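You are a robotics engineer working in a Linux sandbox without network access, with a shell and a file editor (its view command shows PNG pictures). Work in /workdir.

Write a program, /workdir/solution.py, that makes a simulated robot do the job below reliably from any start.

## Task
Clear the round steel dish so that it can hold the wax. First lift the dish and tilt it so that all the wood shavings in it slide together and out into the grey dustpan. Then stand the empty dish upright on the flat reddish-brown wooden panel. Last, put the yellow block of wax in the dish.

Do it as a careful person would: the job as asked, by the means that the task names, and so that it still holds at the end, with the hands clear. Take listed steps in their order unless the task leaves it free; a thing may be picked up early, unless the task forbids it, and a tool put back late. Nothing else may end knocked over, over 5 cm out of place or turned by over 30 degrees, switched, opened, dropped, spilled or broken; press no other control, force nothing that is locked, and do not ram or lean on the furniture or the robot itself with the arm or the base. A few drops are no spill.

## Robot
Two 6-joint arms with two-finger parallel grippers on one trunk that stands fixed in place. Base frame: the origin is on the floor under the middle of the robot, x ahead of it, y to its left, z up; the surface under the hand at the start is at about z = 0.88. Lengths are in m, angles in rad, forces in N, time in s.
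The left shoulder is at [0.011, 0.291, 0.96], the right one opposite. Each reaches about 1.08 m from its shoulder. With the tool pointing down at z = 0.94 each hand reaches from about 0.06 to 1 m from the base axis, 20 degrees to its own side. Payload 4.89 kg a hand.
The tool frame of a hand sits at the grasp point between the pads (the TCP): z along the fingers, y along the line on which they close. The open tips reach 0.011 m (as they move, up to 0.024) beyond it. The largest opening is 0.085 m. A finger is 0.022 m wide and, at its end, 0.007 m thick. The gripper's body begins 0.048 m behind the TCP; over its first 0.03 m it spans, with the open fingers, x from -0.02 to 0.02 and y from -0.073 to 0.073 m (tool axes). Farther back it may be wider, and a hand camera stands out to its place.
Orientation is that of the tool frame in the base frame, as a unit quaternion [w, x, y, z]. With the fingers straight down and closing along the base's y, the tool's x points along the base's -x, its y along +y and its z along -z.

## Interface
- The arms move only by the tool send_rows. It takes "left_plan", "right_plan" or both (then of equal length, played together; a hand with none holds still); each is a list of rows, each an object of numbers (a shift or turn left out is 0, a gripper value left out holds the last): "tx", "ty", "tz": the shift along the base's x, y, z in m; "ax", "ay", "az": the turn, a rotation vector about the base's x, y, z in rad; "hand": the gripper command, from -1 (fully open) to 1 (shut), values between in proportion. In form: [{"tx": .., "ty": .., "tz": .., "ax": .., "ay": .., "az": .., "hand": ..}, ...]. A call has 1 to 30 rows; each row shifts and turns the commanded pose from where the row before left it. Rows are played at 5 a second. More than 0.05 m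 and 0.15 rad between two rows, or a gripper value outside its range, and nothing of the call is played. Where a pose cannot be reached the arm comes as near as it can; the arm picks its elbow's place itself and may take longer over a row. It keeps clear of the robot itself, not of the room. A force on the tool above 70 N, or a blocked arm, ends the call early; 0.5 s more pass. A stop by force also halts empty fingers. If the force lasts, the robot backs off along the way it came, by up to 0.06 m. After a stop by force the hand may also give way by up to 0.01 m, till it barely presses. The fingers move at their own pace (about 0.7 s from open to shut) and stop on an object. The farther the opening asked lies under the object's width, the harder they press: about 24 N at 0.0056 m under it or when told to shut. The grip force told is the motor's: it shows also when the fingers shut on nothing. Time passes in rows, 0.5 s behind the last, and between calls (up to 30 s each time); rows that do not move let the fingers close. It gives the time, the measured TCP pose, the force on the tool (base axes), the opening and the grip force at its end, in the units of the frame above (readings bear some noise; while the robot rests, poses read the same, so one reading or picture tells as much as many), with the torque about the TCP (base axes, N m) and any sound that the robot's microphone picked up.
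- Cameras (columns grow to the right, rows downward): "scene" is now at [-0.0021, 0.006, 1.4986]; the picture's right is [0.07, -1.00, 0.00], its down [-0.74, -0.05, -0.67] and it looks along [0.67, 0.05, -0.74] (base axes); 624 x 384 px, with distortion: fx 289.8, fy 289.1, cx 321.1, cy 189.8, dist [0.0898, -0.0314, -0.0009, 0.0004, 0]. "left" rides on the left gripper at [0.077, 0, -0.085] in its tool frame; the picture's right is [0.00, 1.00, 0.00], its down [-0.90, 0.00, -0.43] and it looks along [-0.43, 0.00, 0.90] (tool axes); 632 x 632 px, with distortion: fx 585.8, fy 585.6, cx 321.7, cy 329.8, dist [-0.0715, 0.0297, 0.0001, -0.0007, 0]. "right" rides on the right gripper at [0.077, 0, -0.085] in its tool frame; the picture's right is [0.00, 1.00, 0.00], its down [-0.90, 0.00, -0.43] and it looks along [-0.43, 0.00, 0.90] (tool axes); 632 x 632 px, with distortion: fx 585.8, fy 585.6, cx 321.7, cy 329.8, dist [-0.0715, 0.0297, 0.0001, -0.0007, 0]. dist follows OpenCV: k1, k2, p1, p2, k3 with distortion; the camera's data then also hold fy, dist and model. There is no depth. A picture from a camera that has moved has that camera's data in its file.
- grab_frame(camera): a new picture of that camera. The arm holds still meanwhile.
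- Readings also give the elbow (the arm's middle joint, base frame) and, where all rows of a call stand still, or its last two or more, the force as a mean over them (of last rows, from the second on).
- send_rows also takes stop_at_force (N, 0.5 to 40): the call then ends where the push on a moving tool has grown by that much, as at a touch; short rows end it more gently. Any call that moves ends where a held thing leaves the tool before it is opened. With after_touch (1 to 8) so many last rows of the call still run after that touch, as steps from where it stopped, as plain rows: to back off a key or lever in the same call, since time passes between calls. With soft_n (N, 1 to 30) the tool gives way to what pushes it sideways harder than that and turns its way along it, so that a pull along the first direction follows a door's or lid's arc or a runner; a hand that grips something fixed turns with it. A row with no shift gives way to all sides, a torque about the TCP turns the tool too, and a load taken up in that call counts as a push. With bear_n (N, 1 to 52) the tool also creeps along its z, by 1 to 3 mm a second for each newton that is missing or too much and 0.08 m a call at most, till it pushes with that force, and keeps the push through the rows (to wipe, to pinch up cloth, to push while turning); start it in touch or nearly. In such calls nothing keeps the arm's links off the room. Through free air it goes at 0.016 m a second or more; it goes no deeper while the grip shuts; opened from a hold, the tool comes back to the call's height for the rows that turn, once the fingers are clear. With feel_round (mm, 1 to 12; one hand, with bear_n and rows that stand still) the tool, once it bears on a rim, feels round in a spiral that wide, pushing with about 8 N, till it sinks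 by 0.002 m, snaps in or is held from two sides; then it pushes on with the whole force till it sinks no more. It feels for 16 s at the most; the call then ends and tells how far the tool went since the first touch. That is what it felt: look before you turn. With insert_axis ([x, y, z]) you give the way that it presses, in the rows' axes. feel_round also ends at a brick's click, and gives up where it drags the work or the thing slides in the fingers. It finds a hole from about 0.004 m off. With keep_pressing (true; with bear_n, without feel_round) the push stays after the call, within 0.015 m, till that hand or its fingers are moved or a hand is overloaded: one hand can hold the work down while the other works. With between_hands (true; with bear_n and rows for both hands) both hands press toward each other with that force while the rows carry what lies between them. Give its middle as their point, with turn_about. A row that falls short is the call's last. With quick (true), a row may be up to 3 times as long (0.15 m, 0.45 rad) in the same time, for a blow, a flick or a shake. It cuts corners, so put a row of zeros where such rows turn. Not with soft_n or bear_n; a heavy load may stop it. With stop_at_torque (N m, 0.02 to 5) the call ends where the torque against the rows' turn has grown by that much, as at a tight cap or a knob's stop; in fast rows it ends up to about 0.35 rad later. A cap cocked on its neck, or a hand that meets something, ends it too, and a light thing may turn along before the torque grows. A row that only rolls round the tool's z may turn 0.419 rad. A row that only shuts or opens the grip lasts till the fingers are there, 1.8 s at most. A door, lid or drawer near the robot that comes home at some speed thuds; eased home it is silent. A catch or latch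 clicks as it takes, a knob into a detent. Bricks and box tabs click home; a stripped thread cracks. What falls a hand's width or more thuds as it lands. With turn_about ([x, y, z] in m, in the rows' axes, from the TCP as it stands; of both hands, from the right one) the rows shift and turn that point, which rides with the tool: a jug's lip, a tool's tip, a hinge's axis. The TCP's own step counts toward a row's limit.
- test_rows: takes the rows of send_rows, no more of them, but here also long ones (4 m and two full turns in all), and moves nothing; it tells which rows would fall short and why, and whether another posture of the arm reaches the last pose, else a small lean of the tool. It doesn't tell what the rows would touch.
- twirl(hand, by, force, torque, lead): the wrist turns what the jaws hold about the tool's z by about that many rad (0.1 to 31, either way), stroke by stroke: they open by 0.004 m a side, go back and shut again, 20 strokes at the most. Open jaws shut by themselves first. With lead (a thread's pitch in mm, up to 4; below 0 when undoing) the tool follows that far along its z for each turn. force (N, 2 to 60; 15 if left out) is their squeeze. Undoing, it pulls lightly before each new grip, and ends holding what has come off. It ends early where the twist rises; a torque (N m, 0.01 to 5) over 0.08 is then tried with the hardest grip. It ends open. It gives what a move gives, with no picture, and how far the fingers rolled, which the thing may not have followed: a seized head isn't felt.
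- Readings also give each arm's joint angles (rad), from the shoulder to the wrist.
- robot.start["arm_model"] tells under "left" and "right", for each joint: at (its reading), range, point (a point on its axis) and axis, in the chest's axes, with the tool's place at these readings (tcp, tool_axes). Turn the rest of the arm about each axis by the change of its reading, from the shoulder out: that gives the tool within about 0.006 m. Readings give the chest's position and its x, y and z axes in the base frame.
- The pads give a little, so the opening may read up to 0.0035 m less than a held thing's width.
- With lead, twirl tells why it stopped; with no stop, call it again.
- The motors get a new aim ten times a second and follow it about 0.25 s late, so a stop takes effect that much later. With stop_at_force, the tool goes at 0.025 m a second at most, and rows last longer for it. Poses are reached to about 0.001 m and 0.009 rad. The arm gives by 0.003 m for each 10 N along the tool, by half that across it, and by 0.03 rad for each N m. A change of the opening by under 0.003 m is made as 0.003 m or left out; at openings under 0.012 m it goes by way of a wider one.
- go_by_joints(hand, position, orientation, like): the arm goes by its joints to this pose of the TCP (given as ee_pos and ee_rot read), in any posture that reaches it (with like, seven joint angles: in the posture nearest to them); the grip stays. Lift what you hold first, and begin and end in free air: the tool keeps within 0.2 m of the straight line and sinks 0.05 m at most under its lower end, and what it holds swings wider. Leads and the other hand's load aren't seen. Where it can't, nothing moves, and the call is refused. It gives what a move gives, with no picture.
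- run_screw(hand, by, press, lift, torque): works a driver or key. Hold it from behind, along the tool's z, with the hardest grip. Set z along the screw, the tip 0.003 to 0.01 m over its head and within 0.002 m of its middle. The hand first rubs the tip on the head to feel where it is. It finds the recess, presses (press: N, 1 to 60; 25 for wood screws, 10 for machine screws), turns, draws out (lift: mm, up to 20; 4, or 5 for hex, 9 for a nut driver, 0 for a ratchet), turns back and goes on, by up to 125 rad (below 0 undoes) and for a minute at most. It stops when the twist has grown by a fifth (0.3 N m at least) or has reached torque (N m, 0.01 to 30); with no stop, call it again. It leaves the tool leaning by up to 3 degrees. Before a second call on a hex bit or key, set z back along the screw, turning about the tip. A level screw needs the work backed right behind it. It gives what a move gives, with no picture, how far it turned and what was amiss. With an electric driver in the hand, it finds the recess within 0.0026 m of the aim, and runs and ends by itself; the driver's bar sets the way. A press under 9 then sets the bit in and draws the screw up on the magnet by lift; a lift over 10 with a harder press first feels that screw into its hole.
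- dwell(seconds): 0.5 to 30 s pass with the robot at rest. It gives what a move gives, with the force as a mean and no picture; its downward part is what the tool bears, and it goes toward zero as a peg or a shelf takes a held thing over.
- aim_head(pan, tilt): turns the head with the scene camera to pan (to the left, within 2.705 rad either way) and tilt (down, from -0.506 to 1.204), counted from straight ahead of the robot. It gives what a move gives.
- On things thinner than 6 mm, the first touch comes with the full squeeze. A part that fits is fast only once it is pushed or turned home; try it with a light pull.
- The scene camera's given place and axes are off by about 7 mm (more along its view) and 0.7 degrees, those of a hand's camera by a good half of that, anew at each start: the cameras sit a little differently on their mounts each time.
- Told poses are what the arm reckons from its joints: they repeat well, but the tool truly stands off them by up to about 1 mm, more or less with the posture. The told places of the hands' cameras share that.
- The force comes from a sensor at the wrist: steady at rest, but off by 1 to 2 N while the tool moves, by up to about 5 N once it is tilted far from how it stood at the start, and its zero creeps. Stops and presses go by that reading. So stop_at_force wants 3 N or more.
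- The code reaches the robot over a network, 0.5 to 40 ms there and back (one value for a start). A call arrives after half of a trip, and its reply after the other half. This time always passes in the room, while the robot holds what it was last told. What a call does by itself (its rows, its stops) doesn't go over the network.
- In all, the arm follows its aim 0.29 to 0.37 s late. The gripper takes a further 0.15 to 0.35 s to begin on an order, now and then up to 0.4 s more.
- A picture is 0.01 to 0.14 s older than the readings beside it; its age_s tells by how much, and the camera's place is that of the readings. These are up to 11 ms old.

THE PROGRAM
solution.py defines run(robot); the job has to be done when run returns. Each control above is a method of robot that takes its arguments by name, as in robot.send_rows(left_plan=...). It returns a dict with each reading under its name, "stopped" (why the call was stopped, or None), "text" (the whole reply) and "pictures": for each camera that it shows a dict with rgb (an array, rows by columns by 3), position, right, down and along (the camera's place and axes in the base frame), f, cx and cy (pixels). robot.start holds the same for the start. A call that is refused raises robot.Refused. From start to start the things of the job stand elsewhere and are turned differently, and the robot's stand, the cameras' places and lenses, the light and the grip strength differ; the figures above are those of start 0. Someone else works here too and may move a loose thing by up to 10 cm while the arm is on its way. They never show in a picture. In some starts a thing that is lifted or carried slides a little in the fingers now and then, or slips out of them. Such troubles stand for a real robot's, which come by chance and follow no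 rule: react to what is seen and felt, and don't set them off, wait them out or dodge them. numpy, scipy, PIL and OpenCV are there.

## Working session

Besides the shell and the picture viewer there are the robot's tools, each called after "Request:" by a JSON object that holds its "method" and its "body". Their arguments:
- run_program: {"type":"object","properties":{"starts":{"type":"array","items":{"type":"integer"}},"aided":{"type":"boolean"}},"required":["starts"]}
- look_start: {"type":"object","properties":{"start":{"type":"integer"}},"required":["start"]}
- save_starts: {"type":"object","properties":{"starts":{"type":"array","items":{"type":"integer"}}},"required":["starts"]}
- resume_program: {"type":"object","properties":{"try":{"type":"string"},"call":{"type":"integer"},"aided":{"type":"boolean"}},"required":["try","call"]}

Start 0 reads:
t: 0.0
left_ee_pos: [0.3511, 0.1652, 1.2891]
left_ee_rot: [-0.001, -0.001, 1.0, 0.0]
left_force: [0.0, 0.0, 0.0]
left_ft_torque: [0.0, 0.0, 0.0]
left_width: 0.0852
left_grip_force: 0.0
left_joint angles: [0.365, -0.227, 0.0, 1.386, 1.155, 1.571, 0.367]
left_elbow: [-0.032, 0.448, 1.3741]
right_ee_pos: [0.4335, -0.1918, 1.2557]
right_ee_rot: [0.0, 0.001, 1.0, 0.0]
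right_force: [0.0, 0.0, 0.0]
right_ft_torque: [0.0, 0.0, 0.0]
right_width: 0.0852
right_grip_force: 0.1
right_joint angles: [0.237, -0.136, 0.0, 1.403, 1.269, 1.571, 0.237]
right_elbow: [0.0022, -0.4269, 1.381]
chest position: [-0.0001, 0.0, 0.9599]
chest axes: [[1.0, -0.0004, 0.0], [0.0004, 1.0, 0.0], [0.0, 0.0, 1.0]]
head pan, tilt: [0.072, 0.84]
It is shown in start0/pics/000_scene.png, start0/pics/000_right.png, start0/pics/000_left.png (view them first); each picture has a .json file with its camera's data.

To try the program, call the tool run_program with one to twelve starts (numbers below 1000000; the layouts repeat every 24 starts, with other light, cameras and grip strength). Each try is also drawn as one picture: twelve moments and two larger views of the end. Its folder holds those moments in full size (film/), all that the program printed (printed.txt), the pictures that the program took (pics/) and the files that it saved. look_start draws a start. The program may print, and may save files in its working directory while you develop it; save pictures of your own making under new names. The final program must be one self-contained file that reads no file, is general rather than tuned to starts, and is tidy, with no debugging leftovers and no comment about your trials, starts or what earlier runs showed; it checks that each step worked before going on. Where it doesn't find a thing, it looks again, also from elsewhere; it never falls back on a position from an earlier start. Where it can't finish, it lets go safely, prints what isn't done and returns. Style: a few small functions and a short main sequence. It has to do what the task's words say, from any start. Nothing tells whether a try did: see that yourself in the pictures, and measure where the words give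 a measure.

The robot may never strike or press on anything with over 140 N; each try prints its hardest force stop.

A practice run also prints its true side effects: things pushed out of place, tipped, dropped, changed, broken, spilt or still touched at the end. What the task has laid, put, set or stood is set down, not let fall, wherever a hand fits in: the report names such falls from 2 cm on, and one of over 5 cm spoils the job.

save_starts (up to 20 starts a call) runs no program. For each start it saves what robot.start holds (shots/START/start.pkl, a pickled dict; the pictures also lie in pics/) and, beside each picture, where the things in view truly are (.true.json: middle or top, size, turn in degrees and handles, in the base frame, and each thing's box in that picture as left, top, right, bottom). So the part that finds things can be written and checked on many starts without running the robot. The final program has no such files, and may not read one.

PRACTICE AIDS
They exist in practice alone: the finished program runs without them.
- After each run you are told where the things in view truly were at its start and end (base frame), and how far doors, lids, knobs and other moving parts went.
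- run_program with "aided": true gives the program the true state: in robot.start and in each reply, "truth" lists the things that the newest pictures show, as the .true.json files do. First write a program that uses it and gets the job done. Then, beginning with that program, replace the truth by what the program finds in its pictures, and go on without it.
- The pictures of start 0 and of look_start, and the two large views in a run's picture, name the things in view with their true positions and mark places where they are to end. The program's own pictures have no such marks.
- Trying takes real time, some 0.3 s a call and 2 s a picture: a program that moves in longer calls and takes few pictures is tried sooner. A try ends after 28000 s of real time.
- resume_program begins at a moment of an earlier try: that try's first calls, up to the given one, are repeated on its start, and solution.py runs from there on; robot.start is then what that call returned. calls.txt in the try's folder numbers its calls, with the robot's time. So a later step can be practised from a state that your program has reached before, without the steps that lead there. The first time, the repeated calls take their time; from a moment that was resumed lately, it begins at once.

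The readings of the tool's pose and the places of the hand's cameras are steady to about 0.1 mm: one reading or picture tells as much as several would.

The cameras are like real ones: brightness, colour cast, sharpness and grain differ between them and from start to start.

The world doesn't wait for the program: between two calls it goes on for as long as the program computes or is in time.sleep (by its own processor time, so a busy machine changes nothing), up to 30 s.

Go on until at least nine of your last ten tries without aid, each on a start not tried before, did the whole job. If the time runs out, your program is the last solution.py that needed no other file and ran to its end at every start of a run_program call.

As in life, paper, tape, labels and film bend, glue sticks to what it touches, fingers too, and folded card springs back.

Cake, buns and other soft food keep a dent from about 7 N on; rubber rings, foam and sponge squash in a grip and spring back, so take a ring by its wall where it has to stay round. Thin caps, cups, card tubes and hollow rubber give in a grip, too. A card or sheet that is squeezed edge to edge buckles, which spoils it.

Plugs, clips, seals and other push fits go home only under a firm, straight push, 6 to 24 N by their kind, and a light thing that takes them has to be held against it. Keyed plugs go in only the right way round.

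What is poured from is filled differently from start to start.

```bash
cd /workdir; ls -laR . | head -50; cat start0/pics/*.json; nproc; python3 -c "import numpy, scipy, cv2, PIL; print(numpy.__version__, scipy.__version__, cv2.__version__, PIL.__version__)"
```

```text
.:
total 16
drwxr-xr-x  4 agent agent 4096 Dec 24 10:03 .
drwxr-xr-x 22 root  root  4096 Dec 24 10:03 ..
drwxr-xr-x  2 agent agent 4096 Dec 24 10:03 pics
drwxr-xr-x  3 agent agent 4096 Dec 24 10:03 start0

./pics:
total 8
drwxr-xr-x 2 agent agent 4096 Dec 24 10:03 .
drwxr-xr-x 4 agent agent 4096 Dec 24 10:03 ..

./start0:
total 12
drwxr-xr-x 3 agent agent 4096 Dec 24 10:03 .
drwxr-xr-x 4 agent agent 4096 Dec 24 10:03 ..
drwxr-xr-x 2 agent agent 4096 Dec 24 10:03 pics

./start0/pics:
total 1352
drwxr-xr-x 2 agent agent   4096 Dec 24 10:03 .
drwxr-xr-x 3 agent agent   4096 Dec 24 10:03 ..
-rw-r--r-- 1 agent agent    275 Jan  1  1970 000_left.json
-rw-r--r-- 1 agent agent 559620 Jan  1  1970 000_left.png
-rw-r--r-- 1 agent agent    274 Jan  1  1970 000_right.json
-rw-r--r-- 1 agent agent 467397 Jan  1  1970 000_right.png
-rw-r--r-- 1 agent agent    276 Jan  1  1970 000_scene.json
-rw-r--r-- 1 agent agent 330300 Jan  1  1970 000_scene.png
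{"position": [0.2743, 0.165, 1.3737], "right": [-0.0004, 1.0, -0.0004], "down": [0.9035, 0.0006, 0.4286], "along": [0.4286, -0.0002, -0.9035], "f": 585.8, "cx": 321.7, "cy": 329.8, "fy": 585.6, "dist": [-0.0715, 0.0297, 0.0001, -0.0007, 0], "model": "radial", "age_s": 0.034}{"position": [0.357, -0.1917, 1.3405], "right": [0.0013, 1.0, -0.0005], "down": [0.9025, -0.001, 0.4306], "along": [0.4306, -0.001, -0.9025], "f": 585.8, "cx": 321.7, "cy": 329.8, "fy": 585.6, "dist": [-0.0715, 0.0297, 0.0001, -0.0007, 0], "model": "radial", "age_s": 0.031}{"position": [-0.0021, 0.006, 1.4986], "right": [0.071, -0.9975, 0.0], "down": [-0.7427, -0.0528, -0.6675], "along": [0.6659, 0.0474, -0.7446], "f": 289.8, "cx": 321.1, "cy": 189.8, "fy": 289.1, "dist": [0.0898, -0.0314, -0.0009, 0.0004, 0], "model": "radial", "age_s": 0.026}2
2.3.5 1.16.1 4.12.0 12.3.0
```

View /workdir/start0/pics/000_scene.png

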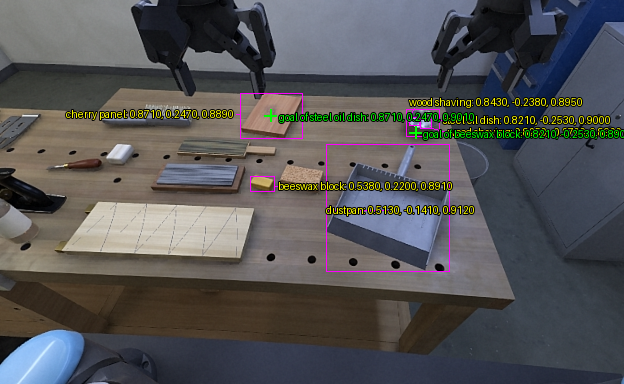

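View /workdir/start0/pics/000_right.png

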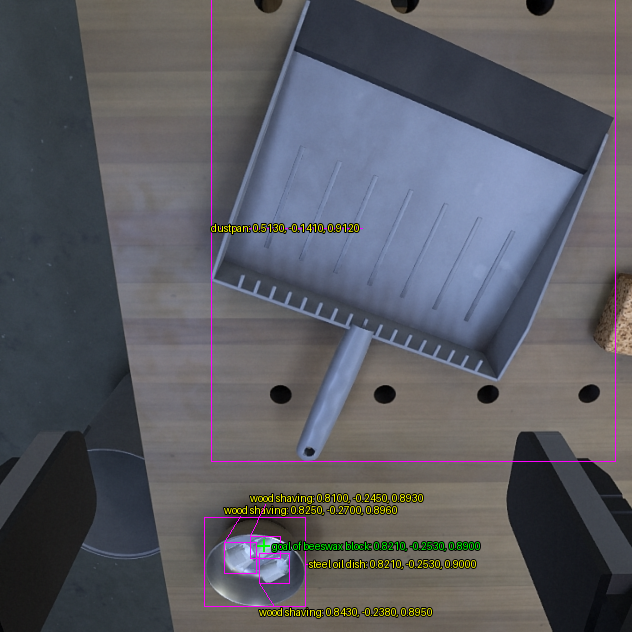

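View /workdir/start0/pics/000_left.png

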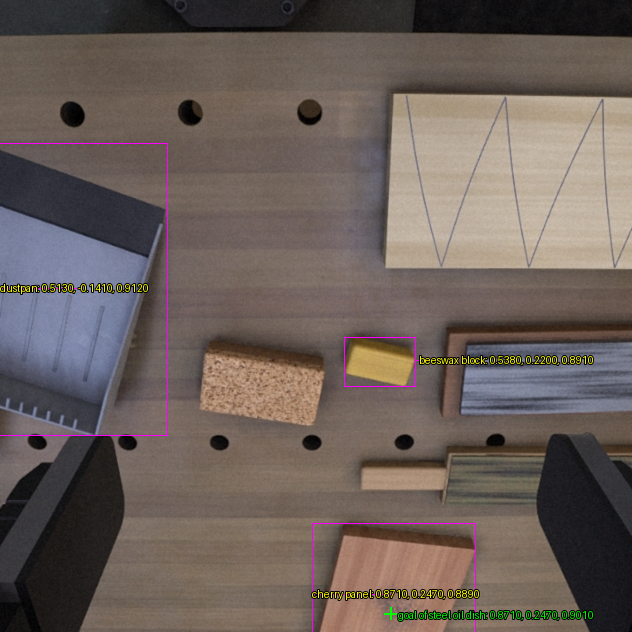

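Request:
{"method": "save_starts", "body": {"starts": [0,1,2,3,4,5,6,7,8,9,10,11]}}

```text
shots/0: start.pkl, pics/000_scene.true.json, pics/000_right.true.json, pics/000_left.true.json
shots/1: start.pkl, pics/000_scene.true.json, pics/000_right.true.json, pics/000_left.true.json
shots/2: start.pkl, pics/000_scene.true.json, pics/000_right.true.json, pics/000_left.true.json
shots/3: start.pkl, pics/000_scene.true.json, pics/000_right.true.json, pics/000_left.true.json
shots/4: start.pkl, pics/000_scene.true.json, pics/000_right.true.json, pics/000_left.true.json
shots/5: start.pkl, pics/000_scene.true.json, pics/000_right.true.json, pics/000_left.true.json
shots/6: start.pkl, pics/000_scene.true.json, pics/000_right.true.json, pics/000_left.true.json
shots/7: start.pkl, pics/000_scene.true.json, pics/000_right.true.json, pics/000_left.true.json
shots/8: start.pkl, pics/000_scene.true.json, pics/000_right.true.json, pics/000_left.true.json
shots/9: start.pkl, pics/000_scene.true.json, pics/000_right.true.json, pics/000_left.true.json
shots/10: start.pkl, pics/000_scene.true.json, pics/000_right.true.json, pics/000_left.true.json
shots/11: start.pkl, pics/000_scene.true.json, pics/000_right.true.json, pics/000_left.true.json
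```

```bash
cd /workdir; ls -R shots/0; cat shots/0/pics/*.true.json; python3 -c "
import pickle
s=pickle.load(open('shots/0/start.pkl','rb'))
for k,v in s.items():
    if k=='pictures':
        for c,p in v.items():
            print(c,{a:(b.shape if hasattr(b,'shape') else b) for a,b in p.items()})
    else: print(k,repr(v))
"
```

```text
shots/0:
pics
start.pkl

shots/0/pics:
000_left.json
000_left.png
000_left.true.json
000_right.json
000_right.png
000_right.true.json
000_scene.json
000_scene.png
000_scene.true.json
{"time_s": 0.0, "things": [{"name": "steel oil dish", "centre": [0.821, -0.253, 0.9], "size": [0.1, 0.098, 0.041], "yaw": -53.0, "tilt": 0, "foot_top_z": [0.88, 0.921]}, {"name": "dustpan", "centre": [0.513, -0.141, 0.912], "size": [0.343, 0.245, 0.064], "yaw": 159.0, "tilt": 0, "foot_top_z": [0.88, 0.944], "handles": [[0.624, -0.184, 0.929]], "box": [-14, 143, 167, 435]}, {"name": "wood shaving", "centre": [0.825, -0.27, 0.896], "size": [0.021, 0.026, 0.023], "yaw": -53.0, "tilt": 18, "foot_top_z": [0.88, 0.911]}, {"name": "wood shaving", "centre": [0.81, -0.245, 0.893], "size": [0.021, 0.018, 0.019], "yaw": -51.0, "tilt": 52, "foot_top_z": [0.88, 0.907]}, {"name": "wood shaving", "centre": [0.843, -0.238, 0.895], "size": [0.021, 0.02, 0.022], "yaw": -53.0, "tilt": 65, "foot_top_z": [0.881, 0.909]}, {"name": "cherry panel", "centre": [0.871, 0.247, 0.889], "size": [0.15, 0.22, 0.018], "yaw": -99.0, "tilt": 0, "foot_top_z": [0.88, 0.898], "box": [312, 523, 475, 665]}, {"name": "beeswax block", "centre": [0.538, 0.22, 0.891], "size": [0.06, 0.032, 0.022], "yaw": 76.0, "tilt": 0, "foot_top_z": [0.88, 0.902], "box": [344, 337, 415, 386]}]}{"time_s": 0.0, "things": [{"name": "steel oil dish", "centre": [0.821, -0.253, 0.9], "size": [0.1, 0.098, 0.041], "yaw":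 -53.0, "tilt": 0, "foot_top_z": [0.88, 0.921], "box": [204, 517, 305, 606]}, {"name": "dustpan", "centre": [0.513, -0.141, 0.912], "size": [0.343, 0.245, 0.064], "yaw": 159.0, "tilt": 0, "foot_top_z": [0.88, 0.944], "handles": [[0.624, -0.184, 0.929]], "box": [211, -5, 615, 461]}, {"name": "wood shaving", "centre": [0.825, -0.27, 0.896], "size": [0.021, 0.026, 0.023], "yaw": -53.0, "tilt": 18, "foot_top_z": [0.88, 0.911], "box": [224, 542, 256, 573]}, {"name": "wood shaving", "centre": [0.81, -0.245, 0.893], "size": [0.021, 0.018, 0.019], "yaw": -51.0, "tilt": 52, "foot_top_z": [0.88, 0.907], "box": [250, 536, 280, 558]}, {"name": "wood shaving", "centre": [0.843, -0.238, 0.895], "size": [0.021, 0.02, 0.022], "yaw": -53.0, "tilt": 65, "foot_top_z": [0.881, 0.909], "box": [259, 553, 289, 583]}, {"name": "cherry panel", "centre": [0.871, 0.247, 0.889], "size": [0.15, 0.22, 0.018], "yaw": -99.0, "tilt": 0, "foot_top_z": [0.88, 0.898]}, {"name": "beeswax block", "centre": [0.538, 0.22, 0.891], "size": [0.06, 0.032, 0.022], "yaw": 76.0, "tilt": 0, "foot_top_z": [0.88, 0.902]}]}{"time_s": 0.0, "things": [{"name": "steel oil dish", "centre": [0.821, -0.253, 0.9], "size": [0.1, 0.098, 0.041], "yaw": -53.0, "tilt": 0, "foot_top_z": [0.88, 0.921], "box": [406, 109, 439, 136]}, {"name": "dustpan", "centre": [0.513, -0.141, 0.912], "size": [0.343, 0.245, 0.064], "yaw": 159.0, "tilt": 0, "foot_top_z": [0.88, 0.944], "handles": [[0.624, -0.184, 0.929]], "box": [326, 144, 449, 271]}, {"name": "wood shaving", "centre": [0.825, -0.27, 0.896], "size": [0.021, 0.026, 0.023], "yaw": -53.0, "tilt": 18, "foot_top_z": [0.88, 0.911], "box": [420, 119, 431, 128]}, {"name": "wood shaving", "centre": [0.81, -0.245, 0.893], "size": [0.021, 0.018, 0.019], "yaw": -51.0, "tilt": 52, "foot_top_z": [0.88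, 0.907]}, {"name": "wood shaving", "centre": [0.843, -0.238, 0.895], "size": [0.021, 0.02, 0.022], "yaw": -53.0, "tilt": 65, "foot_top_z": [0.881, 0.909], "box": [409, 117, 419, 125]}, {"name": "cherry panel", "centre": [0.871, 0.247, 0.889], "size": [0.15, 0.22, 0.018], "yaw": -99.0, "tilt": 0, "foot_top_z": [0.88, 0.898], "box": [240, 93, 302, 138]}, {"name": "beeswax block", "centre": [0.538, 0.22, 0.891], "size": [0.06, 0.032, 0.022], "yaw": 76.0, "tilt": 0, "foot_top_z": [0.88, 0.902], "box": [250, 176, 274, 191]}]}stopped None
text 't: 0.0\nleft_ee_pos: [0.3511, 0.1652, 1.2891]\nleft_ee_rot: [-0.001, -0.001, 1.0, 0.0]\nleft_force: [0.0, 0.0, 0.0]\nleft_ft_torque: [0.0, 0.0, 0.0]\nleft_width: 0.0852\nleft_grip_force: 0.0\nleft_joint angles: [0.365, -0.227, 0.0, 1.386, 1.155, 1.571, 0.367]\nleft_elbow: [-0.032, 0.448, 1.3741]\nright_ee_pos: [0.4335, -0.1918, 1.2557]\nright_ee_rot: [0.0, 0.001, 1.0, 0.0]\nright_force: [0.0, 0.0, 0.0]\nright_ft_torque: [0.0, 0.0, 0.0]\nright_width: 0.0852\nright_grip_force: 0.1\nright_joint angles: [0.237, -0.136, 0.0, 1.403, 1.269, 1.571, 0.237]\nright_elbow: [0.0022, -0.4269, 1.381]\nchest position: [-0.0001, 0.0, 0.9599]\nchest axes: [[1.0, -0.0004, 0.0], [0.0004, 1.0, 0.0], [0.0, 0.0, 1.0]]\nhead pan, tilt: [0.072, 0.84]'
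t 0.0
left_ee_pos [0.3511, 0.1652, 1.2891]
left_ee_rot [-0.001, -0.001, 1.0, 0.0]
left_force [0.0, 0.0, 0.0]
left_ft_torque [0.0, 0.0, 0.0]
left_width 0.0852
left_grip_force 0.0
left_joint angles [0.365, -0.227, 0.0, 1.386, 1.155, 1.571, 0.367]
left_elbow [-0.032, 0.448, 1.3741]
right_ee_pos [0.4335, -0.1918, 1.2557]
right_ee_rot [0.0, 0.001, 1.0, 0.0]
right_force [0.0, 0.0, 0.0]
right_ft_torque [0.0, 0.0, 0.0]
right_width 0.0852
right_grip_force 0.1
right_joint angles [0.237, -0.136, 0.0, 1.403, 1.269, 1.571, 0.237]
right_elbow [0.0022, -0.4269, 1.381]
chest position [-0.0001, 0.0, 0.9599]
chest axes [[1.0, -0.0004, 0.0], [0.0004, 1.0, 0.0], [0.0, 0.0, 1.0]]
head pan, tilt [0.072, 0.84]
scene {'position': (3,), 'right': (3,), 'down': (3,), 'along': (3,), 'f': 289.8, 'cx': 321.1, 'cy': 189.8, 'fy': 289.1, 'dist': (5,), 'model': 'radial', 'age_s': 0.026, 'rgb': (384, 624, 3)}
right {'position': (3,), 'right': (3,), 'down': (3,), 'along': (3,), 'f': 585.8, 'cx': 321.7, 'cy': 329.8, 'fy': 585.6, 'dist': (5,), 'model': 'radial', 'age_s': 0.031, 'rgb': (632, 632, 3)}
left {'position': (3,), 'right': (3,), 'down': (3,), 'along': (3,), 'f': 585.8, 'cx': 321.7, 'cy': 329.8, 'fy': 585.6, 'dist': (5,), 'model': 'radial', 'age_s': 0.034, 'rgb': (632, 632, 3)}
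arm_model {'left': {'at': [0.36425, -0.22759, 0.0, 1.38527, 1.15576, 1.5701, 0.36565], 'range': [[-2.96706, 2.96706], [-1.65806, 1.95477], [0.0, 0.0], [0.03491, 2.86234], [-1.15192, 4.76475], [-2.96706, 2.96706], [-3.05433, 3.05433]], 'point': [[0.06, 0.42, 0.0], [0.0108, 0.2911, 0.0], [0.0108, 0.2911, 0.0], [-0.0321, 0.4476, 0.414], [0.3034, 0.3197, 0.5714], [0.2582, 0.201, 0.5714], [0.3514, 0.1654, 0.4712]], 'axis': [[0.0, 0.0, -1.0], [0.3562, 0.9344, 0.0], [0.0, 0.0, 0.0], [0.3562, 0.9344, 0.0], [-0.3562, -0.9344, 0.0], [0.9344, -0.3562, -0.002], [0.0021, 0.0, 1.0]], 'slides': [False, False, False, False, False, False, False], 'tcp': [0.3511, 0.1654, 0.3292], 'tool_axes': [[-1.0, -0.0014, 0.0021], [-0.0014, 1.0, 0.0], [-0.0021, 0.0, -1.0]]}, 'right': {'at': [0.23754, -0.13544, 0.0, 1.40377, 1.26833, 1.57115, 0.23806], 'range': [[-2.96706, 2.96706], [-1.65806, 1.95477], [0.0, 0.0], [0.03491, 2.86234], [-1.15192, 4.76475], [-2.96706, 2.96706], [-3.05433, 3.05433]], 'point': [[0.06, -0.42, 0.0], [0.0275, -0.2859, 0.0], [0.0275, -0.2859, 0.0], [0.0026, -0.4267, 0.4211], [0.3663, -0.3386, 0.5379], [0.3364, -0.2152, 0.5379], [0.4336, -0.1917, 0.4379]], 'axis': [[0.0, 0.0, 1.0], [-0.2353, 0.9719, 0.0], [0.0, 0.0, 0.0], [-0.2353, 0.9719, 0.0], [0.2353, -0.9719, 0.0], [-0.9719, -0.2353, 0.0001], [0.0, -0.0003, -1.0]], 'slides': [False, False, False, False, False, False, False], 'tcp': [0.4336, -0.1917, 0.2958], 'tool_axes': [[-1.0, 0.0005, 0.0], [0.0005, 1.0, -0.0003], [0.0, -0.0003, -1.0]]}}
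```

Request:
{"method": "save_starts", "body": {"starts": [12,13,14,15,16,17,18,19,20,21,22,23]}}

```text
shots/12: start.pkl, pics/000_scene.true.json, pics/000_right.true.json, pics/000_left.true.json
shots/13: start.pkl, pics/000_scene.true.json, pics/000_right.true.json, pics/000_left.true.json
shots/14: start.pkl, pics/000_scene.true.json, pics/000_right.true.json, pics/000_left.true.json
shots/15: start.pkl, pics/000_scene.true.json, pics/000_right.true.json, pics/000_left.true.json
shots/16: start.pkl, pics/000_scene.true.json, pics/000_right.true.json, pics/000_left.true.json
shots/17: start.pkl, pics/000_scene.true.json, pics/000_right.true.json, pics/000_left.true.json
shots/18: start.pkl, pics/000_scene.true.json, pics/000_right.true.json, pics/000_left.true.json
shots/19: start.pkl, pics/000_scene.true.json, pics/000_right.true.json, pics/000_left.true.json
shots/20: start.pkl, pics/000_scene.true.json, pics/000_right.true.json, pics/000_left.true.json
shots/21: start.pkl, pics/000_scene.true.json, pics/000_right.true.json, pics/000_left.true.json
shots/22: start.pkl, pics/000_scene.true.json, pics/000_right.true.json, pics/000_left.true.json
shots/23: start.pkl, pics/000_scene.true.json, pics/000_right.true.json, pics/000_left.true.json
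```

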